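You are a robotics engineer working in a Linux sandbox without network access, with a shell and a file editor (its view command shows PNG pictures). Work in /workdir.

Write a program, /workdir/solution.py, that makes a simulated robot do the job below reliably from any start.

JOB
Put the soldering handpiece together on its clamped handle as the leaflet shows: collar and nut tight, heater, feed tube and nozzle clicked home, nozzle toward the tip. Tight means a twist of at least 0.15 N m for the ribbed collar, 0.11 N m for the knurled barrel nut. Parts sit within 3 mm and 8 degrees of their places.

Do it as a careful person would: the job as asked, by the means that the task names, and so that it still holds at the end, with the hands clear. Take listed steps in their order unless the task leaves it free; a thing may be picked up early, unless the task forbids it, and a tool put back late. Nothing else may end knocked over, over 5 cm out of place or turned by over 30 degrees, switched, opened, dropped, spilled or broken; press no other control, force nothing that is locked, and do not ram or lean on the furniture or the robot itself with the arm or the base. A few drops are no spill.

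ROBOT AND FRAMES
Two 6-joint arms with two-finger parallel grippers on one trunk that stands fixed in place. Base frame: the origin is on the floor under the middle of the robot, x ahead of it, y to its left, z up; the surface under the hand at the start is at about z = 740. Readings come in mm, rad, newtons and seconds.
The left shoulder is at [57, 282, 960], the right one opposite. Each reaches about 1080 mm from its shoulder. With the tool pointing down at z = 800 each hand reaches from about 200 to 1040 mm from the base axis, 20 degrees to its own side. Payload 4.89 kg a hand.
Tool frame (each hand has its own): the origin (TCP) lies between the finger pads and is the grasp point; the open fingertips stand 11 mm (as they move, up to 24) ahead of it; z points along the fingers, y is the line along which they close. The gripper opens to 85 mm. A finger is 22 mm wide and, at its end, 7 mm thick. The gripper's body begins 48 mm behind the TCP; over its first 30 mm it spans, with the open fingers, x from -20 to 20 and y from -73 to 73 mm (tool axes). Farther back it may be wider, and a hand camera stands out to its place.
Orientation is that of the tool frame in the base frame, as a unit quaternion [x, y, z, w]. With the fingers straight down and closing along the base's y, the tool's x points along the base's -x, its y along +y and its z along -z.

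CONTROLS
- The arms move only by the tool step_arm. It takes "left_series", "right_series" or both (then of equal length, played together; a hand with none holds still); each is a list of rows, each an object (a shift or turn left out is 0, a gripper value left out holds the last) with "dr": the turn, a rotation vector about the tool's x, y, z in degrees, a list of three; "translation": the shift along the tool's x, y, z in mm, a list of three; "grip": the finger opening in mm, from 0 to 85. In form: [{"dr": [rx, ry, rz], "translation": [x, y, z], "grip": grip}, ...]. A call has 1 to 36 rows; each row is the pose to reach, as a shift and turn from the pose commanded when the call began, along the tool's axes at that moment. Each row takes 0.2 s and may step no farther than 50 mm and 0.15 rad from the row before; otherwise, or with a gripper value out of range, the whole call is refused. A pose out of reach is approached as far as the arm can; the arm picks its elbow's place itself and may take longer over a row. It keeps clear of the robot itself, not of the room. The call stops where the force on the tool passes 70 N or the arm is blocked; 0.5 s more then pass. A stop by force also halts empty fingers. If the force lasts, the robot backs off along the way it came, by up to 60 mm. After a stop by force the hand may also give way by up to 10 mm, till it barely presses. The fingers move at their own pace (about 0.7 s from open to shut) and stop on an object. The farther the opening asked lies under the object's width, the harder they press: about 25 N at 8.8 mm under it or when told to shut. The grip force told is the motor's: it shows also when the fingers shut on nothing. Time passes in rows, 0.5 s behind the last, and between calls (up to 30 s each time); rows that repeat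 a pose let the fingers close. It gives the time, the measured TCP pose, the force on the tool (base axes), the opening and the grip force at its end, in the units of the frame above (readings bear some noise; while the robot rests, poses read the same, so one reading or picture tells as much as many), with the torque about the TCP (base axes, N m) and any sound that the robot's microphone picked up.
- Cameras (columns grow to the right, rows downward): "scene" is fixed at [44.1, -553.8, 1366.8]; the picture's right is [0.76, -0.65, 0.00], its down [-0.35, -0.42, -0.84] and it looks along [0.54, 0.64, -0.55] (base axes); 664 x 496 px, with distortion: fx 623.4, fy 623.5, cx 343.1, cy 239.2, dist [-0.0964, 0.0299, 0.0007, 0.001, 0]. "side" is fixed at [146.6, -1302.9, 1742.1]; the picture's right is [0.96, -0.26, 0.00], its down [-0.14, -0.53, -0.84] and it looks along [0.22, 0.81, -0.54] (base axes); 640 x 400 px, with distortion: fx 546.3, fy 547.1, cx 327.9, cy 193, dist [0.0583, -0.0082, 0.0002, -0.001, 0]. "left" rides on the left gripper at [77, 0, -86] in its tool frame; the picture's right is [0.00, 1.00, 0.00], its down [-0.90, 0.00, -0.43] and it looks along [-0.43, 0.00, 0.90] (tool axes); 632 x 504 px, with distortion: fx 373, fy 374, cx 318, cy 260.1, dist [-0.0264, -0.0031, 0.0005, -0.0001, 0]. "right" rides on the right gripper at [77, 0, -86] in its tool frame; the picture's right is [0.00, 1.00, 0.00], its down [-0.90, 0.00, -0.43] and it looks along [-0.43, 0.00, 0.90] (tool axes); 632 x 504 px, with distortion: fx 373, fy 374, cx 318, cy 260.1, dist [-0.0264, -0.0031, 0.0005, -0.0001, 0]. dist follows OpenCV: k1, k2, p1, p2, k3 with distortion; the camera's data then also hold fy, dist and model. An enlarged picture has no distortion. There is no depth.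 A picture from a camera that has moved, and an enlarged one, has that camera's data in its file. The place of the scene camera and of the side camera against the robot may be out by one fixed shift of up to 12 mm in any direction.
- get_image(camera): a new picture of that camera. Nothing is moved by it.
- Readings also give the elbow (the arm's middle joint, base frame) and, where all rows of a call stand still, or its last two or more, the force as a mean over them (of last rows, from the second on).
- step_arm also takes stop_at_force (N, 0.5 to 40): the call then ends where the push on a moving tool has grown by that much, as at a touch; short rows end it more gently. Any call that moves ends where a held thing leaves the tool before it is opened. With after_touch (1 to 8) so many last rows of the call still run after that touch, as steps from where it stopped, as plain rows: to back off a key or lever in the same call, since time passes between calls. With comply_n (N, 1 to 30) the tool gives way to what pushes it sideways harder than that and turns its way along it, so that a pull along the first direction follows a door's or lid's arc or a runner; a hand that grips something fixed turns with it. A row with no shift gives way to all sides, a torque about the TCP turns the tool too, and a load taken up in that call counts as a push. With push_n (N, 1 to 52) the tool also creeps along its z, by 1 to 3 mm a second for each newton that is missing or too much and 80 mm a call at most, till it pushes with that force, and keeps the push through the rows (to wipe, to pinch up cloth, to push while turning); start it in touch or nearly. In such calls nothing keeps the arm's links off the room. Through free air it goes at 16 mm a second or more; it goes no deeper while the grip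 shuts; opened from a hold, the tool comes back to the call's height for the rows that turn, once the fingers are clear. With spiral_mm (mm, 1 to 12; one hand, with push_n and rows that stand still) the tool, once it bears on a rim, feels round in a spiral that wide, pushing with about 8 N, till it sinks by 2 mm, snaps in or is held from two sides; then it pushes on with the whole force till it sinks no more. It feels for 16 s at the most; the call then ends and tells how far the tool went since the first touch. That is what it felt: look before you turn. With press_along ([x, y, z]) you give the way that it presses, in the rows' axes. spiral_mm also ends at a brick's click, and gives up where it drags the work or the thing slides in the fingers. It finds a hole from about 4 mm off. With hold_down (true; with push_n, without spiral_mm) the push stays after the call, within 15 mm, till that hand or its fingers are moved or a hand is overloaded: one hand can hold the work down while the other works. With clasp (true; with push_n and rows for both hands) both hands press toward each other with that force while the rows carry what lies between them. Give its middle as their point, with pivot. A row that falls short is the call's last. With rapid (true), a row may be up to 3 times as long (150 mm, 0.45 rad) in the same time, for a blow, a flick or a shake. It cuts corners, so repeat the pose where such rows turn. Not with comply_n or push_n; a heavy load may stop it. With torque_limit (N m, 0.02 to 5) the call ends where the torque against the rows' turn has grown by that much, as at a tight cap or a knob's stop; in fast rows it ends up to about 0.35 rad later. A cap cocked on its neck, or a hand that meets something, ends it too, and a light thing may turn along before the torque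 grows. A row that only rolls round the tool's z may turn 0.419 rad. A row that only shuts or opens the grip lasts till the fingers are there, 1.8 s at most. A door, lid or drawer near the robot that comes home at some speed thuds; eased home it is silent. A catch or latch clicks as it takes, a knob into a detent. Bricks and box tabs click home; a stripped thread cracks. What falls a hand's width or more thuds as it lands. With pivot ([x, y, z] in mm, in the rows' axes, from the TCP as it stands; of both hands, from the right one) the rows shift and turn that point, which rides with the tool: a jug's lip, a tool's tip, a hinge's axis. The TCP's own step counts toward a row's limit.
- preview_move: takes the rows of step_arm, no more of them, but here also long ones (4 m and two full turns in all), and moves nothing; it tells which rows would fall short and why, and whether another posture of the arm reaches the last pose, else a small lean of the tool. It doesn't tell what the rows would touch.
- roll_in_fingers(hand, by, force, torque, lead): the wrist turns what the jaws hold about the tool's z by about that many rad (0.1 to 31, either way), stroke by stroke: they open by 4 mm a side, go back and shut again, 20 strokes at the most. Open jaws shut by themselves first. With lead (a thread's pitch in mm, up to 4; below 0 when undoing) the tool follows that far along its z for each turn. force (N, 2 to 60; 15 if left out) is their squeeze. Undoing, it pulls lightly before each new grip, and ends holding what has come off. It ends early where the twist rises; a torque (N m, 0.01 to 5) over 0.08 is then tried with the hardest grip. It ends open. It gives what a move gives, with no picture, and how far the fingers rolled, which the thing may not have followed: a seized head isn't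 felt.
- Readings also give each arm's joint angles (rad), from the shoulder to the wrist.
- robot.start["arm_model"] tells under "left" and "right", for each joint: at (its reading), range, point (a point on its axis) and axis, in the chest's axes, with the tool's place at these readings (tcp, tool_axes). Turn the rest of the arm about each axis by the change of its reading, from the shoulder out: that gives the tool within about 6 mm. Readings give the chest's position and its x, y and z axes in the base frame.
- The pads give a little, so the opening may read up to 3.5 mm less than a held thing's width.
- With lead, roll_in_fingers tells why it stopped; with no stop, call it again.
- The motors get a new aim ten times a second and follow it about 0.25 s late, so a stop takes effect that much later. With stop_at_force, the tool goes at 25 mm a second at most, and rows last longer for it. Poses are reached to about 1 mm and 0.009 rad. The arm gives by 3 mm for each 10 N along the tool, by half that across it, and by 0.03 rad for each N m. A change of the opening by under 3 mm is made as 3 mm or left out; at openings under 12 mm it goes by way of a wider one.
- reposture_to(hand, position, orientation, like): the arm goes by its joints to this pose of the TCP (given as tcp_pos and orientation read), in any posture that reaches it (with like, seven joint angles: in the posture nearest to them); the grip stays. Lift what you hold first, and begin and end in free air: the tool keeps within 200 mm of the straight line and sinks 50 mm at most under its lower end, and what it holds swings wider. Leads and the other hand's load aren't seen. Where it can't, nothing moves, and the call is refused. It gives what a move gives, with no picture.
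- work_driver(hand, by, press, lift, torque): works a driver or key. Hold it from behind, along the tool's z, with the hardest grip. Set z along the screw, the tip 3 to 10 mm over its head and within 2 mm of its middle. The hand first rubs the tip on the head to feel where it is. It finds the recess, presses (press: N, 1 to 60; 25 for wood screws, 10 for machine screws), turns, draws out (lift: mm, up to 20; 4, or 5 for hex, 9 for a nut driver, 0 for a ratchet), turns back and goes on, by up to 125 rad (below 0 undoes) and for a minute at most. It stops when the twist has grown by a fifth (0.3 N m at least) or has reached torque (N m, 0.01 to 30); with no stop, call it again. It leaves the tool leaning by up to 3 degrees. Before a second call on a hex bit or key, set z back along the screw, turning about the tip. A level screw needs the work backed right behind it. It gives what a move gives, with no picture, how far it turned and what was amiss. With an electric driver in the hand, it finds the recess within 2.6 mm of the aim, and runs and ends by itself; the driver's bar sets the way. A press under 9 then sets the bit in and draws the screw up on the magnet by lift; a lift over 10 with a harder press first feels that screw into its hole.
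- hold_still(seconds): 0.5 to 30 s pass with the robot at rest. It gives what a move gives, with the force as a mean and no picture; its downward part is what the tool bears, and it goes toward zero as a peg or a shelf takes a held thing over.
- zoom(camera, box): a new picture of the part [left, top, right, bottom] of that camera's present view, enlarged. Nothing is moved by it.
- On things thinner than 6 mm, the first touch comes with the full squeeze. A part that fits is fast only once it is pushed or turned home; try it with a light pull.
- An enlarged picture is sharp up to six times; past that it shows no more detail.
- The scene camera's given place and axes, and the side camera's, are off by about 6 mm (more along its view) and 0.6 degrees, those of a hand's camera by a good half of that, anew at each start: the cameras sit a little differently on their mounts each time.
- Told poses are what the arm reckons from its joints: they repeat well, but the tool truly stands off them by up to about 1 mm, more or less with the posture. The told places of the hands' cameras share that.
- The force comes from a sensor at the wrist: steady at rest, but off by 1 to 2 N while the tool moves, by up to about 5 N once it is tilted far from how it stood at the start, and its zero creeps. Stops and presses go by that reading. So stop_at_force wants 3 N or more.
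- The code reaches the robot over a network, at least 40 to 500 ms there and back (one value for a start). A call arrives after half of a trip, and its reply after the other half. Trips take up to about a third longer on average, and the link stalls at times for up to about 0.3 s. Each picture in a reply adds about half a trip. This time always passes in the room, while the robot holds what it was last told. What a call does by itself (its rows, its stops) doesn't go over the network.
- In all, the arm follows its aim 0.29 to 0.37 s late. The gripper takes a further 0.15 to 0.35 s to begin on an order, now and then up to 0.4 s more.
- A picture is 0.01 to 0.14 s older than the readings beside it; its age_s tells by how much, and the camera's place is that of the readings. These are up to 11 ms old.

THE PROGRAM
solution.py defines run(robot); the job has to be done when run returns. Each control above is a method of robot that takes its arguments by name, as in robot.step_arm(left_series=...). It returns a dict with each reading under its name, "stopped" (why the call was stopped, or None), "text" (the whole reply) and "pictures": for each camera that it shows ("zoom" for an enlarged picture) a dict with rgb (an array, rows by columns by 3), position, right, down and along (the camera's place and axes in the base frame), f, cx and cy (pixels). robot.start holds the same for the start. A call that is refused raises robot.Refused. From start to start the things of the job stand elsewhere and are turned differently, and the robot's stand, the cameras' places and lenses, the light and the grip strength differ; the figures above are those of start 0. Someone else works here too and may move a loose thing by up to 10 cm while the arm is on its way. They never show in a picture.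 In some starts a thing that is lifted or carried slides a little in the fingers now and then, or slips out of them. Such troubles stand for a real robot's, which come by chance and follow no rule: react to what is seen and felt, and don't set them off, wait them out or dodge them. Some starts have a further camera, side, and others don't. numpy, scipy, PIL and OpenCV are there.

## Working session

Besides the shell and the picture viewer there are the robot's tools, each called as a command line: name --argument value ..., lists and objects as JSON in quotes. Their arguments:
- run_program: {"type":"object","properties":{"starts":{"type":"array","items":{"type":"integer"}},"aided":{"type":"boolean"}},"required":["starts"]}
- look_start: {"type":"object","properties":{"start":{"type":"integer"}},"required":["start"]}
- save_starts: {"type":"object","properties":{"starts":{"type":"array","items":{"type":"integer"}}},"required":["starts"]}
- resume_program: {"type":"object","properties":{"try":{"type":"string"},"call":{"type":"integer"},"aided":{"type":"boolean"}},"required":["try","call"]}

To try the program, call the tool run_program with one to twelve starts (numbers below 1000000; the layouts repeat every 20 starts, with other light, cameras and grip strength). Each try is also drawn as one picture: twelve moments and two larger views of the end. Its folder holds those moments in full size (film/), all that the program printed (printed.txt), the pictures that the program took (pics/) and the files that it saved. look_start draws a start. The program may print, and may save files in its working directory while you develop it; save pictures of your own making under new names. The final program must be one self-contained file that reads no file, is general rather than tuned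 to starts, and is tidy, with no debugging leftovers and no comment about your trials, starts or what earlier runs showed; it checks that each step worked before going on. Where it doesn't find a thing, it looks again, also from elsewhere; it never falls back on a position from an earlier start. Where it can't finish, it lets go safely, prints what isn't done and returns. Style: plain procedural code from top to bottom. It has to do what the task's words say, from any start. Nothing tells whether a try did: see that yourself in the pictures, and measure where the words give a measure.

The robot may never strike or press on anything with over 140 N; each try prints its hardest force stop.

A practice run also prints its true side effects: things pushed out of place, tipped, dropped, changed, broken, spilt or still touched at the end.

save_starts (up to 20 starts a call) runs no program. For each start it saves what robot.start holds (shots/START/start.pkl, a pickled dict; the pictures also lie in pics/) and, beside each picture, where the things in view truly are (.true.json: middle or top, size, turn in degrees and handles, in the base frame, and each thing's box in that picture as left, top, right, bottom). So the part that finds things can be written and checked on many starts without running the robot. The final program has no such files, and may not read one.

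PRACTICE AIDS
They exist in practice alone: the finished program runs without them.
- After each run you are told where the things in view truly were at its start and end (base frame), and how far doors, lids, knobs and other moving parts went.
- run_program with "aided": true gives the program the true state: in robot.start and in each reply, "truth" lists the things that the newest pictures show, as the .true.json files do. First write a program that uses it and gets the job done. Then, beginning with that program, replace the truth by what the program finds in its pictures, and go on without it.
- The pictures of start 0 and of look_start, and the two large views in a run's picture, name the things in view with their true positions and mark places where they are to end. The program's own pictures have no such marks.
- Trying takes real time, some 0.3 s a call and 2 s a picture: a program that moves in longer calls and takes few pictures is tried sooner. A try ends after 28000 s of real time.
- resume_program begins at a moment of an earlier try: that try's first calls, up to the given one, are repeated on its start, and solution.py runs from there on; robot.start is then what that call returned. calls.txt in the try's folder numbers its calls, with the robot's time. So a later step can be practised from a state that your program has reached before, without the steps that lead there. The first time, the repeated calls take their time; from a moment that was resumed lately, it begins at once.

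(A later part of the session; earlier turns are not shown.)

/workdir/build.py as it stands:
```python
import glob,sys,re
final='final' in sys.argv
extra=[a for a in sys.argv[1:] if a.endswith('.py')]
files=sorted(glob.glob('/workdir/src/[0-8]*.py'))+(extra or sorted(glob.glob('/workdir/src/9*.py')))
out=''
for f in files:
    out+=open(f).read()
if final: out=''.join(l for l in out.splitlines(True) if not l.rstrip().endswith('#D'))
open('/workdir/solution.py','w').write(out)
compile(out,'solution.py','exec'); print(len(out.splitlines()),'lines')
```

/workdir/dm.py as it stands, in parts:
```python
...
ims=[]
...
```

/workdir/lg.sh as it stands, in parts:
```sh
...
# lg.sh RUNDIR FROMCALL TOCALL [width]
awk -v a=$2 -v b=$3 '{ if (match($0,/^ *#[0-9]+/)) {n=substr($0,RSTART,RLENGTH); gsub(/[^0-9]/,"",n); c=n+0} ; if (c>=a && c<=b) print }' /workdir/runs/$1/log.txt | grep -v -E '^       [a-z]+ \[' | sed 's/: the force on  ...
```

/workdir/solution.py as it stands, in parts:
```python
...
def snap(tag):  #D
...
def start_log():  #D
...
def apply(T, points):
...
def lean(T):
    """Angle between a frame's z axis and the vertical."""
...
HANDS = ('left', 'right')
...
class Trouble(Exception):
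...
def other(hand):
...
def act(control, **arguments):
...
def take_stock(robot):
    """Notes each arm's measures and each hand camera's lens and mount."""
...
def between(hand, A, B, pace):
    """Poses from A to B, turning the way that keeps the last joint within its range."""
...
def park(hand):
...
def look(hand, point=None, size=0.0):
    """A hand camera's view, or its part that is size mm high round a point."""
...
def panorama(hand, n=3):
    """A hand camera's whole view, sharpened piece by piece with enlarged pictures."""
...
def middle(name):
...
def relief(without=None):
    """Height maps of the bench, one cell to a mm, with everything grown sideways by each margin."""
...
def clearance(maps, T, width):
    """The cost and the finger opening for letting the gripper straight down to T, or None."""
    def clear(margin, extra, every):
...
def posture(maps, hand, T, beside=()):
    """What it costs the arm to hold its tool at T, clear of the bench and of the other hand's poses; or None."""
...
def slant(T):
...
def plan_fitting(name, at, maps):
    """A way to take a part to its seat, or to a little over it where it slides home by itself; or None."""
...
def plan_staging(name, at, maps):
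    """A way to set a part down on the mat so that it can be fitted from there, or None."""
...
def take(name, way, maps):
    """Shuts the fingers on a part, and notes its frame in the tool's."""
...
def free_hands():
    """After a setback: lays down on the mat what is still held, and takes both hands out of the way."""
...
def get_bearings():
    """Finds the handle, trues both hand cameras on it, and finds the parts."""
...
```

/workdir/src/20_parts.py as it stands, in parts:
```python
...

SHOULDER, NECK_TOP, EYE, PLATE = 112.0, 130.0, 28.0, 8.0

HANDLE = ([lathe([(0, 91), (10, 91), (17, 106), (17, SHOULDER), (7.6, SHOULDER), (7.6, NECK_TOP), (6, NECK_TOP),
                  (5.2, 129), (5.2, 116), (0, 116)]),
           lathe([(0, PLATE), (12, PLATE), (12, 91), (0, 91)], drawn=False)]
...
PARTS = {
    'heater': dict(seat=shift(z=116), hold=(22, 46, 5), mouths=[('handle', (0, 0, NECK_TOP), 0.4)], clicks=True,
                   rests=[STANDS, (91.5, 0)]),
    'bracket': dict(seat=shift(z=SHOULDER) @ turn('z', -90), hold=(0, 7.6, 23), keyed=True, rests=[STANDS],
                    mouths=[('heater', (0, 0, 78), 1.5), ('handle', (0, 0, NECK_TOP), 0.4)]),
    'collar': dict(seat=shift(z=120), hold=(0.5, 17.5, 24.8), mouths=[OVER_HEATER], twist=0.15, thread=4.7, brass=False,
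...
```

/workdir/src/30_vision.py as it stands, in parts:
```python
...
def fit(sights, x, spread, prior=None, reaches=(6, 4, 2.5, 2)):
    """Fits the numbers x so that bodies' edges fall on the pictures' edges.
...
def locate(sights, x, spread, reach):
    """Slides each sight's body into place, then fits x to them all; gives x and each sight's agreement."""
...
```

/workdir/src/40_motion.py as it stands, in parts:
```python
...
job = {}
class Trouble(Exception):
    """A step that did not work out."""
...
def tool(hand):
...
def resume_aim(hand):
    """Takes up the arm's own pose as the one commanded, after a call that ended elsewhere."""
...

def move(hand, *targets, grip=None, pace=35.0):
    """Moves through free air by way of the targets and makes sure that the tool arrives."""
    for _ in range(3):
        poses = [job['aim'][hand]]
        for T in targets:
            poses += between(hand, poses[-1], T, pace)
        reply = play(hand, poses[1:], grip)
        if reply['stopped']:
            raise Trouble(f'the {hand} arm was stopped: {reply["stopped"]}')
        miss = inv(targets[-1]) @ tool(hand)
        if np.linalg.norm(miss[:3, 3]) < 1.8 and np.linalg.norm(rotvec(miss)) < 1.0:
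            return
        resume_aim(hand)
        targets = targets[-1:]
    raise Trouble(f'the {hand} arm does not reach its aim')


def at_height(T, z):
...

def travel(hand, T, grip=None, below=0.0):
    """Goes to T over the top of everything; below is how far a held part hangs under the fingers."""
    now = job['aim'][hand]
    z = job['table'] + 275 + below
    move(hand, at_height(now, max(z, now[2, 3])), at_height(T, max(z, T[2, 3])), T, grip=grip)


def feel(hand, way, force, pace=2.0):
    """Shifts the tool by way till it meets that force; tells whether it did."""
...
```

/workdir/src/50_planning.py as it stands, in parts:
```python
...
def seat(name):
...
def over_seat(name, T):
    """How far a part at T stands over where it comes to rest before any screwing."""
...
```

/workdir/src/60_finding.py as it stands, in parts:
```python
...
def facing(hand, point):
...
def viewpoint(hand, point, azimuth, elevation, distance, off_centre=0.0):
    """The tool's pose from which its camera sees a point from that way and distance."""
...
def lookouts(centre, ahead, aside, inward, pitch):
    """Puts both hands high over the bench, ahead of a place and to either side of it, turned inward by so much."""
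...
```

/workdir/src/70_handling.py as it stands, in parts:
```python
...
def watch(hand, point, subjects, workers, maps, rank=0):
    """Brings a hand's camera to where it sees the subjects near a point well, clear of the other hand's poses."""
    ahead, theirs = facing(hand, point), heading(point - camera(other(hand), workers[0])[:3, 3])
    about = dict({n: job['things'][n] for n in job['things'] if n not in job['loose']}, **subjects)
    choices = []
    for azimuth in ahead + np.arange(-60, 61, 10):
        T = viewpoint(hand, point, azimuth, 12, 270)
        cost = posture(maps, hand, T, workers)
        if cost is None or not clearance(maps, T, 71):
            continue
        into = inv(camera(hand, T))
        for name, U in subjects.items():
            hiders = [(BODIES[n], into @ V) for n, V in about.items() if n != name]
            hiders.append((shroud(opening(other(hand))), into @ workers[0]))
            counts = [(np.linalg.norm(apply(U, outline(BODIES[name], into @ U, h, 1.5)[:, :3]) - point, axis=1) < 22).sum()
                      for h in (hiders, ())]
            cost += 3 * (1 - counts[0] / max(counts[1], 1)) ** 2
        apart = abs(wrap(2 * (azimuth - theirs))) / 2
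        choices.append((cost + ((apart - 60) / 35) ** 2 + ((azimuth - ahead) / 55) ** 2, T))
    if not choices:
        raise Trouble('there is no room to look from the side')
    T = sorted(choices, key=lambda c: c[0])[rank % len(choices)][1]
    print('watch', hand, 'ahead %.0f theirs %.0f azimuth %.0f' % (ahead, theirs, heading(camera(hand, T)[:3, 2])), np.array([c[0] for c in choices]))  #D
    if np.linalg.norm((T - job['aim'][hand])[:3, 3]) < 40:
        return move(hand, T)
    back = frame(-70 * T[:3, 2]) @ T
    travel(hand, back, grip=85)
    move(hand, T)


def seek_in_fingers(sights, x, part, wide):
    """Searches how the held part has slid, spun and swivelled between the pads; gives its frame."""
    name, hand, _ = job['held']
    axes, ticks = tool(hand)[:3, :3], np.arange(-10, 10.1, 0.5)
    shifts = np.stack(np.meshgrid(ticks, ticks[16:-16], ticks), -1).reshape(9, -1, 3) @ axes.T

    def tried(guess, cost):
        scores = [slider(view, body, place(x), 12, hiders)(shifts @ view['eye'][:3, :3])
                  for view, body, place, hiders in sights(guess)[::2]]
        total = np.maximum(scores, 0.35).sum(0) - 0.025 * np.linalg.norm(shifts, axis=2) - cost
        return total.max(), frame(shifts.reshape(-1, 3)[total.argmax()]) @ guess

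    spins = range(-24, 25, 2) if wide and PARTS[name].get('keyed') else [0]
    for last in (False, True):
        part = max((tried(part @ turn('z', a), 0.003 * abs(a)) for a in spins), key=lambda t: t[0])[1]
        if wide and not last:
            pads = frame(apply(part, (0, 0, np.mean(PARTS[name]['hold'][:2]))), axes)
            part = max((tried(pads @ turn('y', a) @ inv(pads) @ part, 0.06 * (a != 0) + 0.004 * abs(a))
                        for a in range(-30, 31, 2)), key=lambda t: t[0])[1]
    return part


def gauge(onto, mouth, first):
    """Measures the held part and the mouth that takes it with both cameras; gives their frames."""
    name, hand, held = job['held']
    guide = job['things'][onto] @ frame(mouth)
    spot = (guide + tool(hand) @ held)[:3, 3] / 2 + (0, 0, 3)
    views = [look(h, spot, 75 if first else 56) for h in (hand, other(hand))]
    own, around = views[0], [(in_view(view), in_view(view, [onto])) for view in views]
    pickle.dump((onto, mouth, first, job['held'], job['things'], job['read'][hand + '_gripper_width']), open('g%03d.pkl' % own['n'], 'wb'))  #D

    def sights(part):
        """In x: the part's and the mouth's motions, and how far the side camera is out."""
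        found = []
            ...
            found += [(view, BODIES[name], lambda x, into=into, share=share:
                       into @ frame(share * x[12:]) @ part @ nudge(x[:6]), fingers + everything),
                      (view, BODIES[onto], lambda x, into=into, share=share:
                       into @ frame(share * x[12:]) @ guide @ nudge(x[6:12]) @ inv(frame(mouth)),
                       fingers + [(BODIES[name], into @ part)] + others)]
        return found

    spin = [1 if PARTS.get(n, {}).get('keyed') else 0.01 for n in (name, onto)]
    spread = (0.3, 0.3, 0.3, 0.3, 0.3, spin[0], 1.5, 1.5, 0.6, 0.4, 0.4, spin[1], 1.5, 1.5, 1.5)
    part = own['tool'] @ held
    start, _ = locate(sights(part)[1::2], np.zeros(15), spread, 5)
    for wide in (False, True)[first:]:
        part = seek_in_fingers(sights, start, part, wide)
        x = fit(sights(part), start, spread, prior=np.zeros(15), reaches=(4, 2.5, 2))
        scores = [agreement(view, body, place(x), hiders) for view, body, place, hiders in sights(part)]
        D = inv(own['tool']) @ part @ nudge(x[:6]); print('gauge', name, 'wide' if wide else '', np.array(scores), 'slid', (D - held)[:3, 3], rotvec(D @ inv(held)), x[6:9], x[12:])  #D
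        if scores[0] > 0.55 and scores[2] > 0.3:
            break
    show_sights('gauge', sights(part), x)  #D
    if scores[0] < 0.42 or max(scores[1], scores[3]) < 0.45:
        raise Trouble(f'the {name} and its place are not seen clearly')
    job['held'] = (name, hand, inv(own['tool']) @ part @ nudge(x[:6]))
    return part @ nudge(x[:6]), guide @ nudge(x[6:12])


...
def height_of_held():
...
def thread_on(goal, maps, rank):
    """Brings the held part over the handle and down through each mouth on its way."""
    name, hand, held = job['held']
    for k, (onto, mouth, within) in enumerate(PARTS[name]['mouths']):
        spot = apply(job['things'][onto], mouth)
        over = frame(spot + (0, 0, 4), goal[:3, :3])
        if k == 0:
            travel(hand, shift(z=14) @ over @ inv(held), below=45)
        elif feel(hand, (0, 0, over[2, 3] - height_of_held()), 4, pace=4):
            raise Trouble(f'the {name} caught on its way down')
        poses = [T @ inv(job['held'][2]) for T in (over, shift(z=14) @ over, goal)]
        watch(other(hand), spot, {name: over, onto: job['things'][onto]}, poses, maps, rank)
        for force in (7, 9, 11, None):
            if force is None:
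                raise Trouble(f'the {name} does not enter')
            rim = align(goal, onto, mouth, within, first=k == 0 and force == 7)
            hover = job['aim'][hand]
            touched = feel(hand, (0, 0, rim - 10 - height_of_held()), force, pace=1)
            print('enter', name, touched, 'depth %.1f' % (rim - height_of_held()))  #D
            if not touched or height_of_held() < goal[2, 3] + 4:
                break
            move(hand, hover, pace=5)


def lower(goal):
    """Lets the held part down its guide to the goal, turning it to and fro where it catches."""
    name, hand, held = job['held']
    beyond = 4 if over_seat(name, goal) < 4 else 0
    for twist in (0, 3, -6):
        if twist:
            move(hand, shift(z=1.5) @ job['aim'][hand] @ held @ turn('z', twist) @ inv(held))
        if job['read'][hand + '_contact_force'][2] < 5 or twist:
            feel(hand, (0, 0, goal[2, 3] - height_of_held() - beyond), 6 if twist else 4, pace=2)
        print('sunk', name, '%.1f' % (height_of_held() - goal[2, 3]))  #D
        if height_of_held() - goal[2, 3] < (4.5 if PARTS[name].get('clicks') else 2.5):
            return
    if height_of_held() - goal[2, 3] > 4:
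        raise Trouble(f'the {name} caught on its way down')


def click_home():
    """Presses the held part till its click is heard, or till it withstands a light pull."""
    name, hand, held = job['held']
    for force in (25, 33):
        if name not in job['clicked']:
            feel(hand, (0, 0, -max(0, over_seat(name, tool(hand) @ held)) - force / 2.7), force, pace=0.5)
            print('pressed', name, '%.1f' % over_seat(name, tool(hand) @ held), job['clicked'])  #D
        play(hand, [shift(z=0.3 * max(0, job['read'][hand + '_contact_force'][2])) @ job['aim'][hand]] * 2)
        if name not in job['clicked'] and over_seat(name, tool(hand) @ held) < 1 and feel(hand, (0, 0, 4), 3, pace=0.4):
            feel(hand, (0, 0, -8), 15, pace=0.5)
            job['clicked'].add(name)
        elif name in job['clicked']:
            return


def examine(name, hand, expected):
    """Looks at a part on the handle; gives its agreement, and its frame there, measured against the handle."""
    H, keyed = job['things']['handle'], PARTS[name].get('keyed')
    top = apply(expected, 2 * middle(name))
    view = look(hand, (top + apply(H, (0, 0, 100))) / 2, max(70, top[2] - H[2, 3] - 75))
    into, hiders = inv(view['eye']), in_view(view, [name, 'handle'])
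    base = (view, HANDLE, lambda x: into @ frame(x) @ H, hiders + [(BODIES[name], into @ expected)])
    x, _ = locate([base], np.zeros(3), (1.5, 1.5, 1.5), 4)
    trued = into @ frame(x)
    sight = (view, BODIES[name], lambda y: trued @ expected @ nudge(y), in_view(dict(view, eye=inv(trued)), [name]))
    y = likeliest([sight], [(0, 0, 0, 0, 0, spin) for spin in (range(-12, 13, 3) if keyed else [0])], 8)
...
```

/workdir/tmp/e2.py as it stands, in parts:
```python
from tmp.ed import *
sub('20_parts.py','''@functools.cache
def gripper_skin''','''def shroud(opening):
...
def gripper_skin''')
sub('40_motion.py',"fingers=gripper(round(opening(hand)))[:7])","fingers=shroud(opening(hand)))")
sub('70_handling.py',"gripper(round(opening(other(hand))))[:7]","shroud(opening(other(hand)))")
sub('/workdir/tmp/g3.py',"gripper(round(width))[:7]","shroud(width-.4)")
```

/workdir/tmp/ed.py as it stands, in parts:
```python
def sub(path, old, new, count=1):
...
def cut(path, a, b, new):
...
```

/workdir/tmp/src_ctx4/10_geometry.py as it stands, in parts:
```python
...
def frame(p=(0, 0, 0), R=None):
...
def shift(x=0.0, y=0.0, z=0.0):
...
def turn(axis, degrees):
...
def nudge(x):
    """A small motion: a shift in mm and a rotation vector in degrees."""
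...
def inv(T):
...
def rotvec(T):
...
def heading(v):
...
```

```bash
cd /workdir && grep -A12 "^way tip" runs/018_start54/log.txt | cut -c1-200; grep -A12 -m1 "^way nozzle" runs/018_start53/log.txt | cut -c1-200; ./py dm.py runs/018_start54 '28*gauge' '29[0-3]*' -c 4 -s 0.75
```

```text
way tip fit left 0.2 slant 0 0 [ 0.   0.  38.9] 23 17 over 0 spin 0
confirm tip 0.81 [ 1.28 -0.78 -0.  ]
   #273 t=644 step_arm {'left_series': 8, 'stop_at_force': 5} [550.6, 239.2, 810.5] F [-0.2, 0.1, 0.0] w 23.2 | 
   #274 t=646 step_arm {'left_series': 7, 'stop_at_force': 5} [550.9, 239.1, 785.9] F [-0.4, -0.2, 0.4] w 23.2 | 
watch right ahead 42 theirs -29 azimuth 32 [1.34 0.67 0.31 0.19 0.26 0.61 1.06 1.01 1.16 1.58 2.25]
gauge tip wide [0.79 0.89 0.8  0.86] slid [-0.01 -0.97 -0.48] [ 0.05  0.08 -0.  ] [ 0.28 -0.12  0.38] [-0.44  0.58 -0.47]
align tip off [ 0.16 -0.84 13.2 ] tilts [0.28 0.19 0.  ]
gauge tip  [0.56 0.89 0.93 0.83] slid [ 0.95 -0.07  0.02] [-0.12 -0.05  0.  ] [-0.2   0.31  0.25] [ 0.05  0.12 -0.3 ]
align tip off [-1.16 -0.04  1.52] tilts [ 0.07 -0.24  0.  ]
gauge tip  [0.47 0.86 0.93 0.84] slid [ 0.52 -0.01  0.02] [-0.15 -0.07  0.  ] [-0.57  0.49  0.01] [ 0.22 -0.14 -0.05]
gauge tip wide [0.47 0.86 0.93 0.84] slid [ 0.52 -0.01  0.02] [-0.15 -0.07  0.  ] [-0.57  0.49  0.01] [ 0.22 -0.14 -0.05]
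align tip off [-0.47  0.43  0.53] tilts [ 0.22 -0.31  0.  ]
gauge tip  [0.44 0.87 0.84 0.83] slid [-0.    0.03  0.  ] [-0.09 -0.    0.  ] [-0.42  0.53  0.13] [ 0.22 -0.08 -0.17]
way nozzle fit right 0.9 slant 0 0 [ 3.   0.  29.9] 24 21 over 0 spin 0
confirm nozzle 0.64 [-0.04  0.87  1.96]
   #368 t=932 step_arm {'right_series': 8, 'stop_at_force': 5} [628.2, -160.6, 803.0] F [0.1, 0.6, -0.2] w 23.8 | 
   #369 t=935 step_arm {'right_series': 7, 'stop_at_force': 5} [628.1, -160.8, 778.3] F [0.4, -0.6, -0.9] w 23.8 | 
watch left ahead -40 theirs -72 azimuth -30 [6.58 1.7  1.29 1.23 1.49 2.19 2.6  3.39 4.07]
gauge nozzle wide [0.62 0.76 0.66 0.7 ] slid [-0.48 -1.06  1.39] [-0.05  0.06 -7.43] [ 0.1  -0.7   0.22] [0.55 0.67 0.27]
align nozzle off [ 0.28 -1.86 12.83] tilts [-0.02 -0.41  7.47]
gauge nozzle  [0.43 0.72 0.64 0.71] slid [ 0.02 -0.18 -0.05] [-0.01  0.06  0.58] [ 0.04 -0.81  0.32] [0.24 1.08 0.32]
gauge nozzle wide [0.43 0.72 0.64 0.71] slid [ 0.02 -0.18 -0.05] [-0.01  0.06  0.58] [ 0.04 -0.81  0.32] [0.24 1.08 0.32]
align nozzle off [ 0.09 -0.11  0.57] tilts [ 0.09  0.09 -0.54]
   #380 t=962 step_arm {'right_series': 15, 'stop_at_force': 7} [561.0, -0.8, 944.7] F [1.0, 0.4, -1.4] w 10.6 | stopped in row 12 (right hand): the force on the tool changed by as much as was asked; 
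enter nozzle True depth 2.9
gauge nozzle  [0.49 0.71 0.63 0.75] slid [ 0.04 -0.09 -0.01] [0.09 0.04 0.2 ] [-0.   -0.92  0.27] [0.51 1.11 0.31]
9
```

View /workdir/tmp/m.png

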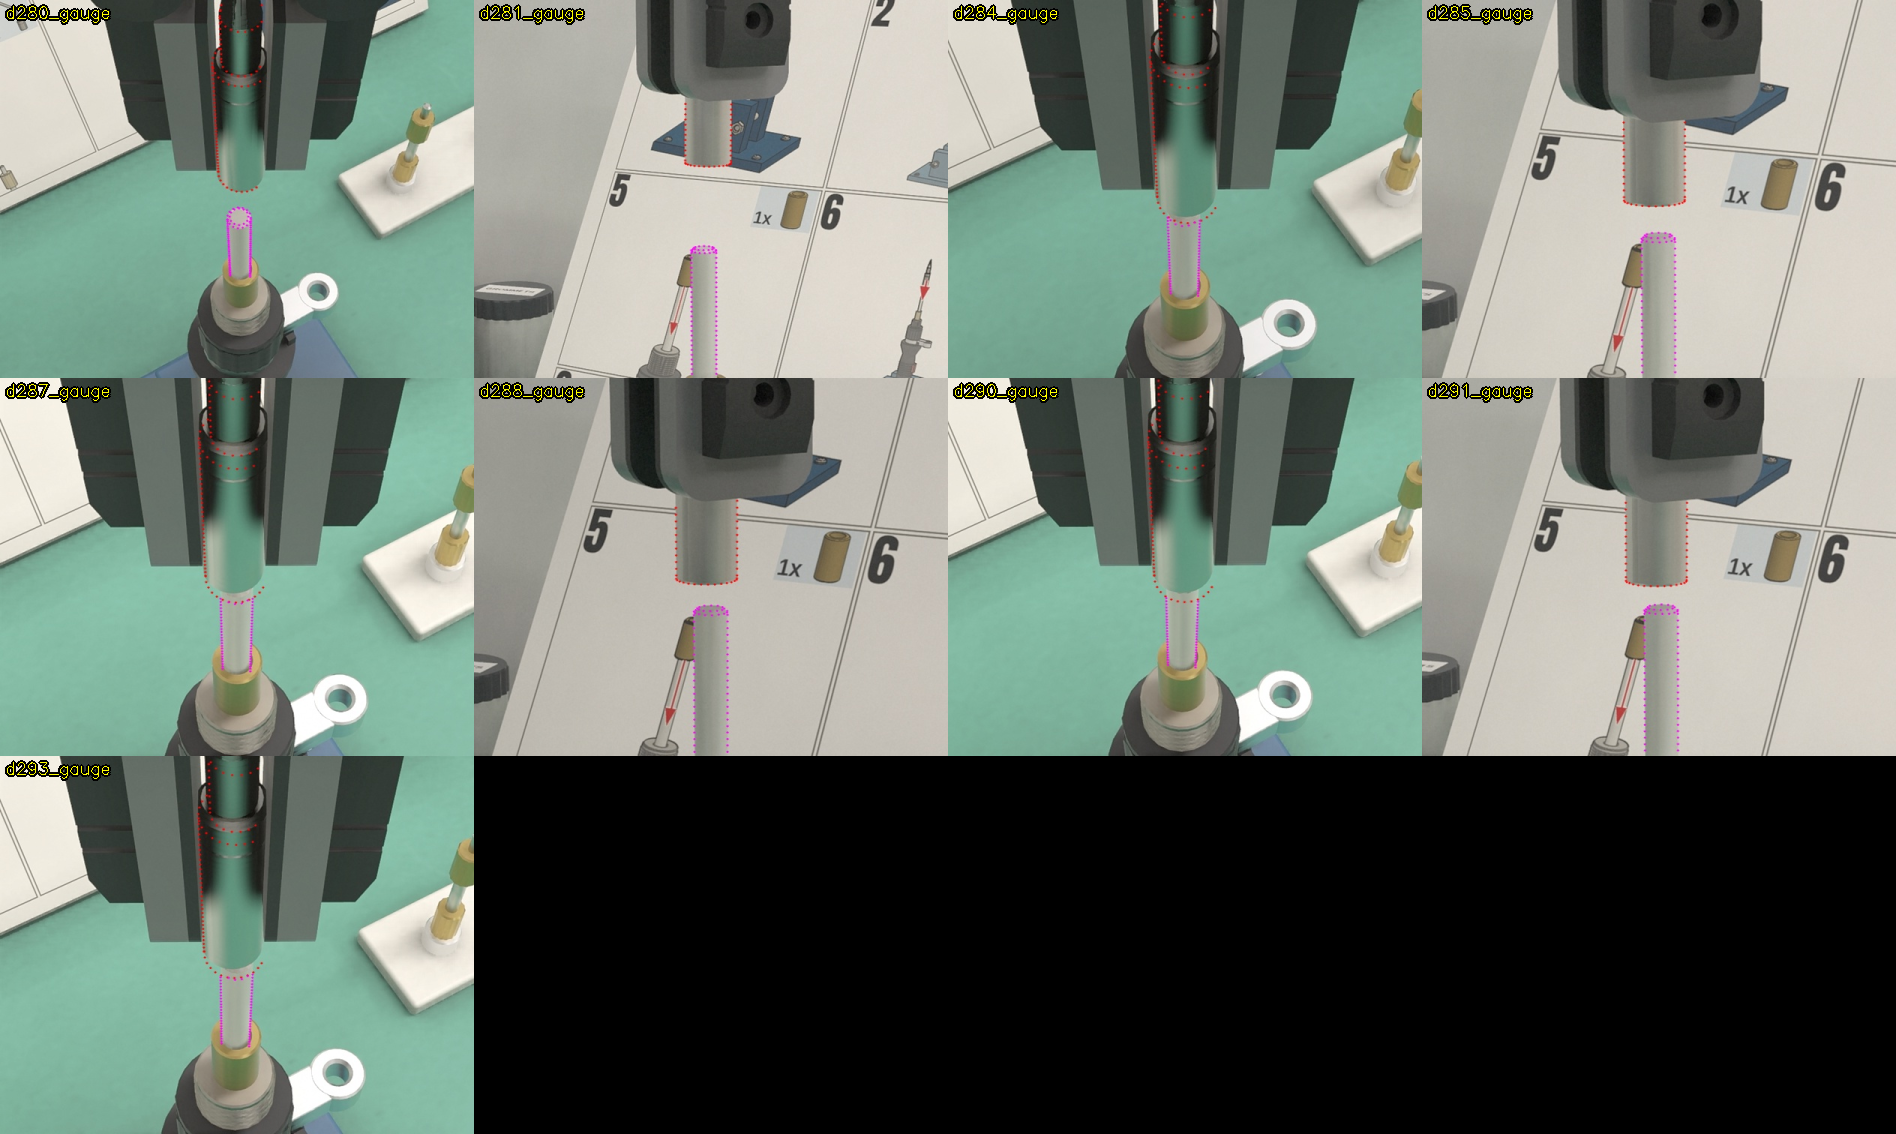

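```bash
cd /workdir && cat tmp/ed.py && cp -r src tmp/src_ctx5 && cat > tmp/e3.py <<'EOF'
from tmp.ed import *
# observers need not arrive exactly
sub('40_motion','''def move(hand, *targets, grip=None, pace=35.0):
    """Moves through free air by way of the targets and makes sure that the tool arrives."""''','''def move(hand, *targets, grip=None, pace=35.0, within=1.8):
    """Moves through free air by way of the targets and makes sure that the tool arrives within so many mm."""''')
sub('40_motion','''        if np.linalg.norm(miss[:3, 3]) < 1.8 and np.linalg.norm(rotvec(miss)) < 1.0:
            return
        resume_aim(hand)
''','''        distance = max(np.linalg.norm(miss[:3, 3]), 1.8 * np.linalg.norm(rotvec(miss)))
        if distance > 1.8:
            resume_aim(hand)
        if distance <= within:
            return
''')
sub('40_motion','def travel(hand, T, grip=None, below=0.0):','def travel(hand, T, grip=None, below=0.0, within=1.8):')
sub('40_motion','T, grip=grip)\n\n\ndef feel','T, grip=grip, within=within)\n\n\ndef feel')
sub('70_handling','''    for azimuth in ahead + np.arange(-60, 61, 10):
        T = viewpoint(hand, point, azimuth, 12, 270)
''','''    for azimuth, distance in itertools.product(ahead + np.arange(-70, 71, 10), (270, 350)):
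        T = viewpoint(hand, point, azimuth, 12, distance)
''')
sub('70_handling','''            cost += 3 * (1 - counts[0] / max(counts[1], 1)) ** 2
''','''            cost += 3 * (1 - counts[0] / max(counts[1], 1)) ** 2
        # How a keyed part is turned shows best along the way it points.
        name, U = next(iter(subjects.items()))
        cost += 2.5 * PARTS[name].get('keyed', 0) * math.sin(math.radians(azimuth - heading(U[:3, 0]))) ** 4
''')
sub('70_handling','((azimuth - ahead) / 55) ** 2, T))','((azimuth - ahead) / 55) ** 2 + (distance - 270) / 40, T))')
sub('70_handling','''    if np.linalg.norm((T - job['aim'][hand])[:3, 3]) < 40:
        return move(hand, T)
    back = frame(-70 * T[:3, 2]) @ T
    travel(hand, back, grip=85)
    move(hand, T)
''','''    if np.linalg.norm((T - job['aim'][hand])[:3, 3]) > 40:
        travel(hand, T @ shift(z=-60), grip=85, within=50)
    move(hand, T, within=20)
''')
sub('70_handling',"np.array([c[0] for c in choices]))  #D","np.sort([c[0] for c in choices])[:5], len(choices))  #D")
# gauges build on the last one
sub('70_handling','def seek_in_fingers(sights, x, part, wide):','def seek_in_fingers(sights, x, part):')
sub('70_handling','''    spins = range(-24, 25, 2) if wide and PARTS[name].get('keyed') else [0]
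    for last in (False, True):
        part = max((tried(part @ turn('z', a), 0.003 * abs(a)) for a in spins), key=lambda t: t[0])[1]
        if wide and not last:
''','''    spins = range(-24, 25, 2) if PARTS[name].get('keyed') else [0]
    for last in (False, True):
        part = max((tried(part @ turn('z', a), 0.003 * abs(a)) for a in spins), key=lambda t: t[0])[1]
        if not last:
''')
sub('70_handling','''def gauge(onto, mouth, first):
    """Measures the held part and the mouth that takes it with both cameras; gives their frames."""''','''def gauge(onto, mouth, first):
    """Measures the held part and the mouth that takes it with both cameras; gives their frames.

    It builds on what was measured last, and searches afresh at first and where the pictures don't bear that out."""''')
sub('70_handling','''    spread = (0.3, 0.3, 0.3, 0.3, 0.3, spin[0], 1.5, 1.5, 0.6, 0.4, 0.4, spin[1], 1.5, 1.5, 1.5)
    part = own['tool'] @ held
    start, _ = locate(sights(part)[1::2], np.zeros(15), spread, 5)
    for wide in (False, True)[first:]:
        part = seek_in_fingers(sights, start, part, wide)
        x = fit(sights(part), start, spread, prior=np.zeros(15), reaches=(4, 2.5, 2))
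''','''    part = own['tool'] @ held
    for wide in (False, True)[first:]:
        start = prior = np.zeros(15) if wide or job['gauged'] is None else job['gauged']
        slack, play = 0.4 if prior.any() else 1.5, 0.3 if wide else 0.1
        spread = (play, play, play, 0.3, 0.3, spin[0], slack, slack, 0.6, 0.4, 0.4, spin[1], slack, slack, slack)
        if not prior.any():
            start, _ = locate(sights(part)[1::2], prior, spread, 5)
        if wide:
            part = seek_in_fingers(sights, start, part)
        x = fit(sights(part), start, spread, prior=prior, reaches=(6, 4, 2.5, 2)[wide:])
''')
sub('70_handling',"        if scores[0] > 0.55 and scores[2] > 0.3:","        if scores[0] > 0.5 and scores[2] > 0.35 and max(scores[1], scores[3]) > 0.55:")
sub('70_handling',"    job['held'] = (name, hand, inv(own['tool']) @ part @ nudge(x[:6]))\n","    job.update(held=(name, hand, inv(own['tool']) @ part @ nudge(x[:6])), gauged=np.r_[np.zeros(6), x[6:]])\n")
sub('70_handling',"slack, play = 0.4","slack, room = 0.4")
sub('70_handling',"spread = (play, play, play,","spread = (room, room, room,")
sub('70_handling',"poses, maps, rank)\n","poses, maps, rank)\n        job['gauged'] = None\n")
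sub('70_handling',"rim - 10 - height_of_held()","rim - 12 - height_of_held()")
sub('70_handling',"height_of_held() < goal[2, 3] + 4:","height_of_held() < goal[2, 3] + SNAP_REACH:")
cut('70_handling','def lower(goal):','def examine(','''def lower(goal):
    """Lets the held part down its guide to the goal, turning it ever farther to and fro where it catches."""
    name, hand, held = job['held']
    beyond, start = 4 if over_seat(name, goal) < 4 else 0, job['aim'][hand]
    for twist in (0, 3, -3, 6, -6, 9, -9, 12, -12)[:9 if name == 'bracket' else 3]:
        if twist:
            move(hand, at_height(start @ held @ turn('z', twist) @ inv(held), job['aim'][hand][2, 3] + 2))
        if job['read'][hand + '_contact_force'][2] < 5 or twist:
            feel(hand, (0, 0, goal[2, 3] - height_of_held() - beyond), 6 if twist else 4, pace=2)
        print('sunk', name, '%.1f' % (height_of_held() - goal[2, 3]))  #D
        if height_of_held() - goal[2, 3] < (SNAP_REACH if PARTS[name].get('clicks') else 2.4):
            return
    raise Trouble(f'the {name} caught on its way down')


def click_home():
    """Presses the held part down till its click has been heard, or till it withstands a light pull."""
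    name, hand, held = job['held']
    for force in (18 if name in job['clicked'] else 25, 33):
        for _ in range(2):
            # The click itself draws the part on, which may end the first push early.
            if job['read'][hand + '_contact_force'][2] < 8:
                feel(hand, (0, 0, -max(0, over_seat(name, tool(hand) @ held)) - force / 2.7), force, pace=0.5)
        print('pressed', name, '%.1f' % over_seat(name, tool(hand) @ held), job['clicked'])  #D
        play(hand, [shift(z=0.3 * max(0, job['read'][hand + '_contact_force'][2])) @ job['aim'][hand]] * 2)
        if name not in job['clicked'] and over_seat(name, tool(hand) @ held) < 1 and feel(hand, (0, 0, 4), 3, pace=0.4):
            feel(hand, (0, 0, -8), 15, pace=0.5)
            job['clicked'].add(name)
        if name in job['clicked']:
            return


''')
sub('20_parts',"SHOULDER, NECK_TOP, EYE, PLATE = 112.0, 130.0, 28.0, 8.0\n","SHOULDER, NECK_TOP, EYE, PLATE = 112.0, 130.0, 28.0, 8.0\n# A part that clicks begins to resist less than this far over its seat.\nSNAP_REACH = 5.7\n")
EOF
./py tmp/e3.py && grep -h -E "^sunk (bracket|collar|spacer|tip|barrel|nut)" runs/018*/log.txt | sort | awk '{a[$2]=a[$2]" "$3} END {for (k in a) print k, a[k]}'; grep -h -E "heard: snap" runs/018*/log.txt | grep "'stop_at_force': 25" | sed 's/.* F \[\(.*\)\] w \([0-9.]*\).*/\2 \1/' | sort | awk '{print $1,$4}' | tr '\n' ';'
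```

```text
def sub(path, old, new, count=1):
    path='/workdir/src/'+path if '/' not in path else path
    s=open(path).read()
    assert s.count(old)>=1, (path, old[:60])
    open(path,'w').write(s.replace(old,new,count))
def cut(path, a, b, new):
    path='/workdir/src/'+path if '/' not in path else path
    s=open(path).read(); i=s.index(a); j=s.index(b,i) if b else len(s)
    open(path,'w').write(s[:i]+new+s[j:])
10.1 18.1;10.1 13.7;10.1 20.9;10.1 18.8;10.1 17.8;10.1 22.0;10.3 19.4;10.3 17.1;10.4 19.4;10.4 21.1;10.5 26.3;4.7 15.5;4.7 16.9;4.7 20.2;4.7 22.3;4.8 14.2;4.8 15.2;4.8 18.8;4.8 20.0;4.8 21.6;4.8 21.2;4.9 21.0;5.0 20.8;9.9 16.7;9.9 14.7;9.9 26.1;9.9 19.2;9.9 16.6;9.9 14.1;Traceback (most recent call last):
  File "/workdir/tmp/e3.py", line 3, in <module>
    sub('40_motion','''def move(hand, *targets, grip=None, pace=35.0):
    ~~~^^^^^^^^^^^^^^^^^^^^^^^^^^^^^^^^^^^^^^^^^^^^^^^^^^^^^^^^^^^^^^^
        """Moves through free air by way of the targets and makes sure that the tool arrives."""''','''def move(hand, *targets, grip=None, pace=35.0, within=1.8):
        ^^^^^^^^^^^^^^^^^^^^^^^^^^^^^^^^^^^^^^^^^^^^^^^^^^^^^^^^^^^^^^^^^^^^^^^^^^^^^^^^^^^^^^^^^^^^^^^^^^^^^^^^^^^^^^^^^^^^^^^^^^^^^^^^^^^^^^^^^^^^^^^^^^^^^^^^^^
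        """Moves through free air by way of the targets and makes sure that the tool arrives within so many mm."""''')
        ^^^^^^^^^^^^^^^^^^^^^^^^^^^^^^^^^^^^^^^^^^^^^^^^^^^^^^^^^^^^^^^^^^^^^^^^^^^^^^^^^^^^^^^^^^^^^^^^^^^^^^^^^^^^^^
  File "/workdir/tmp/ed.py", line 4, in sub
    s=open(path).read()
      ~~~~^^^^^^
FileNotFoundError: [Errno 2] No such file or directory: '/workdir/src/40_motion'
```

```bash
cd /workdir && sed -i "s|path='/workdir/src/'+path if '/' not in path else path|path='/workdir/src/'+path.removesuffix('.py')+'.py' if '/' not in path else path|" tmp/ed.py && ./py tmp/e3.py && grep -h -E "^sunk " runs/018*/log.txt | sort | awk '{a[$2]=a[$2]" "$3} END {for (k in a) print k, a[k]}'; grep -h "roll_in" runs/018_start55/log.txt | cut -c1-520 | tail -3
```

```text
heater  -0.1 0.8 0.8 0.9 1.0 1.1 1.1 1.2 1.4 1.4 1.5 2.2
spacer  0.3 0.4 0.5 0.5 0.5 0.6 0.8 0.8 0.9 1.1 1.2
barrel  0.0 0.0 0.2 0.3 0.3 0.4 0.5 0.6 0.6 1.1
nut  -0.4 -0.6 0.4 0.4 0.4 0.6 0.7 0.7 0.9 1.3 44.1 44.2 44.3
tip  0.2 0.3 0.4 0.4 0.5 0.6 0.6 0.6 0.8 0.9
tube  0.8 1.1 1.2 1.2 1.4 1.6 1.8 1.8 2.0 2.1
bracket  -0.0 -0.1 -0.2 -0.4 -1.0 0.1 0.4 0.7 1.0 1.2 1.5 3.6 3.7 4.0
nozzle  0.2 0.2 0.4 0.5 0.5 0.7 1.0 1.2 1.4 1.6 1.7 1.8 2.1 2.4 3.5 3.9 3.9 4.0 4.1 4.1 4.1
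collar  -0.1 -0.2 -0.4 -1.0 -1.1 -1.4 0.1 0.2 0.2 0.4 0.4 3.7 4.4
   #302 t=796 roll_in_fingers {'hand': 'left', 'by': 12.5, 'torque': 0.165, 'lead': 0.2} [559.9, 29.6, 917.7] F [-0.1, 0.4, 0.2] w 34.4 | fingers rolled: 12.497 strokes: 6
   #304 t=858 roll_in_fingers {'hand': 'left', 'by': 12.5, 'torque': 0.165, 'lead': 0.2} [559.5, 29.6, 917.5] F [-0.6, 0.4, 0.7] w 34.4 | fingers rolled: 11.886 strokes: 7 stopped: the twist at the wrist rose to the torque asked for
   #306 t=872 roll_in_fingers {'hand': 'left', 'by': 12.5, 'torque': 0.165, 'lead': 0.2} [560.2, 29.6, 918.4] F [-0.7, 0.1, 0.4] w 34.4 | fingers rolled: 0.0 strokes: 2 stopped: the twist at the wrist rose to the torque asked for
```

```bash
cd /workdir && f=$(grep -l "sunk collar 4.4" runs/018*/log.txt); echo $f; grep -B14 -A14 "sunk collar 4.4" $f | sed 's/: the force on the tool changed.*//; s/_series//; s/step_arm //; s/stop_at_force/F/' | cut -c1-220; grep -h "^examine \(collar\|nut\)" runs/018*/log.txt | awk '{a[$2]=a[$2]" "$3"/"$NF} END {for (k in a) print k, a[k]}'
```

```text
runs/018_start55/log.txt
way collar fit right 3.0 slant 39 70 [14.46  0.   23.98] 39 36 over 0 spin 0
confirm collar 0.56 [0.57 0.44 0.95]
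   #138 t=304 {'right': 6, 'F': 5} [704.6, -248.1, 786.9] F [0.0, -2.3, -1.3] w 38.9 | 
   #139 t=306 {'right': 7, 'F': 5} [705.8, -232.0, 767.5] F [-0.2, -1.7, -0.9] w 38.9 | 
watch left ahead -38 theirs 28 azimuth -38 [1.31 1.14 0.94 0.38 0.22]
gauge collar wide [0.72 0.72 0.9  0.8 ] slid [-1.07  0.41 -0.9 ] [-0.06  0.37  0.16] [0.57 0.26 0.03] [-1.17 -0.56  0.08]
align collar off [-0.86  0.31 14.46] tilts [0.14 0.16 0.  ]
gauge collar  [0.62 0.75 0.72 0.79] slid [-0.09  0.03  0.05] [-0.03  0.19  0.09] [ 0.78  0.52 -0.06] [-1.19 -0.84  0.16]
align collar off [ 0.28 -0.36  0.29] tilts [0.22 0.36 0.  ]
gauge collar  [0.64 0.75 0.75 0.81] slid [ 0.16  0.   -0.26] [ 0.01 -0.04 -0.02] [0.73 0.26 0.08] [-1.08 -0.6  -0.02]
align collar off [-0.08  0.17  0.66] tilts [-0.25  0.14  0.  ]
   #154 t=339 {'right': 16, 'F': 7} [544.9, 21.5, 943.6] F [-0.5, -0.2, -1.3] w 24.1 | 
enter collar False depth 9.9
   #155 t=346 {'right': 32, 'F': 4} [544.8, 21.4, 888.5] F [-1.2, -0.5, -1.8] w 24.1 | stopped in row 31 (right hand)
sunk collar 4.4
   #157 t=350 {'right': 5, 'F': 6} [545.2, 20.5, 884.2] F [-1.0, 0.0, -0.9] w 24.1 | stopped in row 5 (right hand)
sunk collar 0.1
watch left ahead -38 theirs 32 azimuth -28 [1.09 0.94 1.03 0.43 0.1  0.04 0.23]
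examine collar 0.63 [-0.15 -0.79 -0.26] [ 0.11 -0.04  1.81 -0.41 -0.7   0.  ] over -0.5
== snap carried_collar call 164 t 360.2 cpu 90
   #167 t=373 {'right': 15, 'F': 5} [559.6, 30.8, 891.9] F [0.3, -0.6, 0.5] w 35.9 | 
   #168 t=426 roll_in_fingers {'hand': 'right', 'by': 12.5, 'torque': 0.22499999999999998, 'lead': 0.2} [560.1, 30.5, 888.4] F [-0.2, -0.7, 0.4] w 37.7 | fingers rolled: 12.497 strokes: 6
   #170 t=465 roll_in_fingers {'hand': 'right', 'by': 12.5, 'torque': 0.22499999999999998, 'lead': 0.2} [560.1, 30.1, 890.3] F [-0.4, -0.8, 0.5] w 37.4 | fingers rolled: 6.301 strokes: 5 stopped: the twist at the wrist r
   #172 t=480 roll_in_fingers {'hand': 'right', 'by': 12.5, 'torque': 0.22499999999999998, 'lead': 0.2} [560.1, 30.1, 891.2] F [-0.4, -0.9, 0.1] w 37.4 | fingers rolled: 0.0 strokes: 2 stopped: the twist at the wrist ros
watch left ahead -38 theirs 39 azimuth -28 [1.02 0.75 0.73 0.71 0.26 0.08 0.15 0.47 1.05 1.9  3.01]
examine collar 0.65 [-0.   -0.69 -0.19] [ 0.04 -0.06 -2.69 -0.5  -0.73  0.  ] over -5.0
== snap done_collar call 178 t 489.9 cpu 91
way spacer fit right 0.2 slant 0 0 [ 0.    0.   30.15] 23 20 over 0 spin 0
confirm spacer 0.81 [1.35 0.98 0.  ]
nut  0.76/0.7 0.73/-3.1 0.76/0.8 0.71/-3.3 0.73/0.6 0.74/-3.4 0.66/0.8 0.70/-3.2 0.69/0.6 0.80/-3.4 0.77/0.6 0.77/-3.2 0.70/0.6 0.77/-3.4 0.80/0.8 0.73/-3.4 0.67/0.8 0.74/-3.3 0.68/0.6 0.77/-3.2
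collar  0.59/-0.3 0.64/-4.9 0.65/-0.5 0.68/-5.1 0.63/-0.5 0.65/-5.0 0.65/-0.5 0.67/-5.1 0.65/-0.5 0.66/-5.0 0.02/-2.4 0.03/-2.6 -0.08/12.4 -0.07/27.5 0.59/-0.6 0.67/-5.0 0.65/-0.5 0.70/-5.0 0.56/-0.5 0.67/-5.1 0.56/-0.5 0.63/-4.9 0.58/-0.6 0.63/-5.0 0.61/-0.4 0.66/-5.1
```

```bash
cd /workdir && cat >> src/60_finding.py <<'EOF'


def look_round(point, size):
    """Enlarged views of a point from three sides, taken by the hand that gets round it best."""
    maps, tours = relief(), {}
    for hand in HANDS:
        park(hand)
    for hand in HANDS:
        poses = [viewpoint(hand, point, facing(hand, point) + a, 55, 425) for a in range(-110, 111, 10)]
        tours[hand] = [T for T in poses if posture(maps, hand, T, [job['aim'][other(hand)]]) is not None and clearance(maps, T, 71)]
    hand, views = max(HANDS, key=lambda h: len(tours[h])), []
    if not tours[hand]:
        raise Trouble('there is no room to look from above')
    for k in (0, len(tours[hand]) // 2, -1):
        travel(hand, tours[hand][k], grip=85, within=40)
        views.append(look(hand, point, size))
    return views
EOF
cat > tmp/x5.py <<'EOF'


TRUE = {'heater': 'ceramic heater', 'bracket': 'feed bracket', 'collar': 'ribbed collar', 'spacer': 'brass spacer', 'tip': 'soldering tip',
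        'barrel': 'steel barrel', 'nut': 'knurled barrel nut', 'tube': 'feed tube', 'nozzle': 'bent nozzle'}
TRUTH = {}
old_trace = trace
def trace(control, arguments, reply):
    for t in reply.get('truth') or []:
        TRUTH[t['name']] = t
    old_trace(control, arguments, reply)


def run(robot):
    take_stock(robot)
    start_log()
    rng = np.random.default_rng(int(abs(robot.start['left_tcp_pos'][0] * 1000 + robot.start['right_tcp_pos'][1] * 77 + robot.start['pictures']['left']['f'] * 1e4)))
    get_bearings()
    snap('surveyed')
    record = {'first': {}, 'close': {}, 'before': dict(job['things'])}
    for name in PARTS:
        if lean(job['things'][name]) > 10:
            record['first'][name] = ([v['n'] for v in look_round(apply(job['things'][name], middle(name)), 110)], TRUTH[TRUE[name]])
    for name in rng.permutation(list(PARTS)):
        name = str(name)
        try:
            at, maps = job['things'][name], relief(name)
            way = plan_fitting(name, at, maps) or plan_staging(name, at, maps)
            take(name, way, maps)
            hand = way['hand']
            move(hand, shift(z=20) @ job['aim'][hand], pace=7)
            now, H = job['aim'][hand], job['things']['handle']
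            top = at_height(now, job['table'] + 320)
            way_to = (H - now)[:3, 3] * (1, 1, 0)
            end = frame(way_to * max(0.1, 1 - 45 / np.linalg.norm(way_to)) * rng.uniform(0.1, 1)) @ top
            tilt = 0 if rng.random() < 0.4 else rng.uniform(-20, 55)
            if name == 'bracket':
                tilt = rng.uniform(25, 60)
            if slant(end @ turn('y', tilt)) > 70 or posture(maps, hand, end @ turn('y', tilt)) is None:
                tilt = -tilt
            if slant(end @ turn('y', tilt)) > 70 or posture(maps, hand, end @ turn('y', tilt)) is None:
                tilt = 0
            end = end @ turn('y', tilt)
            move(hand, top)
            poses = between(hand, top, end, 35)
            job['held'] = None
            k = max(0, len(poses) - 3)
            steps = [inv(job['aim'][hand]) @ T for T in poses + poses[-1:] * 3]
            rows = [{'translation': D[:3, 3].tolist(), 'dr': rotvec(D).tolist()} for D in steps]
            rows[k]['grip'] = PARTS[name]['hold'][2] + 12
            reply = act('step_arm', **{hand + '_series': rows})
            resume_aim(hand)
            print('dropped', name, 'tilt %.0f' % tilt, end[:3, 3])
            park(hand)
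        except Exception as trouble:
            print(f'Setback: {name} {trouble!r}.')
            job['held'] = None
            job['things'].pop(name, None)
            free_hands()
    snap('dropped')
    TRUTH.clear()
    for lookout in ((-190, 150, 0, 0), (60, 200, 90, 0), (-20, 150, 0, -5), (-260, 260, 0, -12)):
        lookouts(job['things']['handle'][:2, 3], *lookout)
        for hand in HANDS:
            panorama(hand)
    record['truth'] = {n: TRUTH.get(t) for n, t in TRUE.items()}
    for name, t in record['truth'].items():
        print('truth', name, t and (t['centre'], t['tilt'], t['yaw']))
        try:
            if t:
                record['close'][name] = [v['n'] for v in look_round(np.array(t['centre']) + rng.normal(0, 1.5, 3), 110)]
        except Trouble as trouble:
            print(f'Setback: {name} {trouble}.')
        pickle.dump(record, open('record.pkl', 'wb'))
    free_hands()
EOF
python3 build.py tmp/x5.py && python3 -m py_compile solution.py && ./py tmp/p3.py 26 | cut -c1-120
```

```text
1545 lines
26 [560.1   29.98 739.74]
heater  watch right ahead 42 theirs -31 azimuth 32 [0.04 0.16 0.17 0.54 0.56] 25
bracket watch right ahead 42 theirs -108 azimuth 42 [3.92 4.12 4.19 4.73 4.74] 18
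bracket watch right ahead 42 theirs -108 azimuth 22 [2.88 3.46 4.08 4.82 4.88] 18
collar  watch right ahead 42 theirs -31 azimuth 42 [0.19 0.21 0.55 0.84 0.91] 21
spacer  watch right ahead 42 theirs -31 azimuth 32 [1.99 2.05 2.07 2.28 2.49] 27
tip     watch right ahead 42 theirs -31 azimuth 32 [0.2  0.27 0.28 0.65 0.67] 27
barrel  watch right ahead 42 theirs -31 azimuth 32 [0.04 0.16 0.17 0.54 0.56] 27
nut     watch left ahead -38 theirs 28 azimuth -28 [0.82 0.93 1.2  1.26 1.63] 17
nut     watch left ahead -38 theirs 28 azimuth -28 [0.87 0.97 1.23 1.34 1.67] 17
tube    watch left ahead -40 theirs 58 azimuth -10 [0.51 0.55 0.57 0.63 0.71] 21
nozzle  watch left ahead -40 theirs -63 azimuth -40 [2.67 2.68 2.79 3.3  3.41] 24
```

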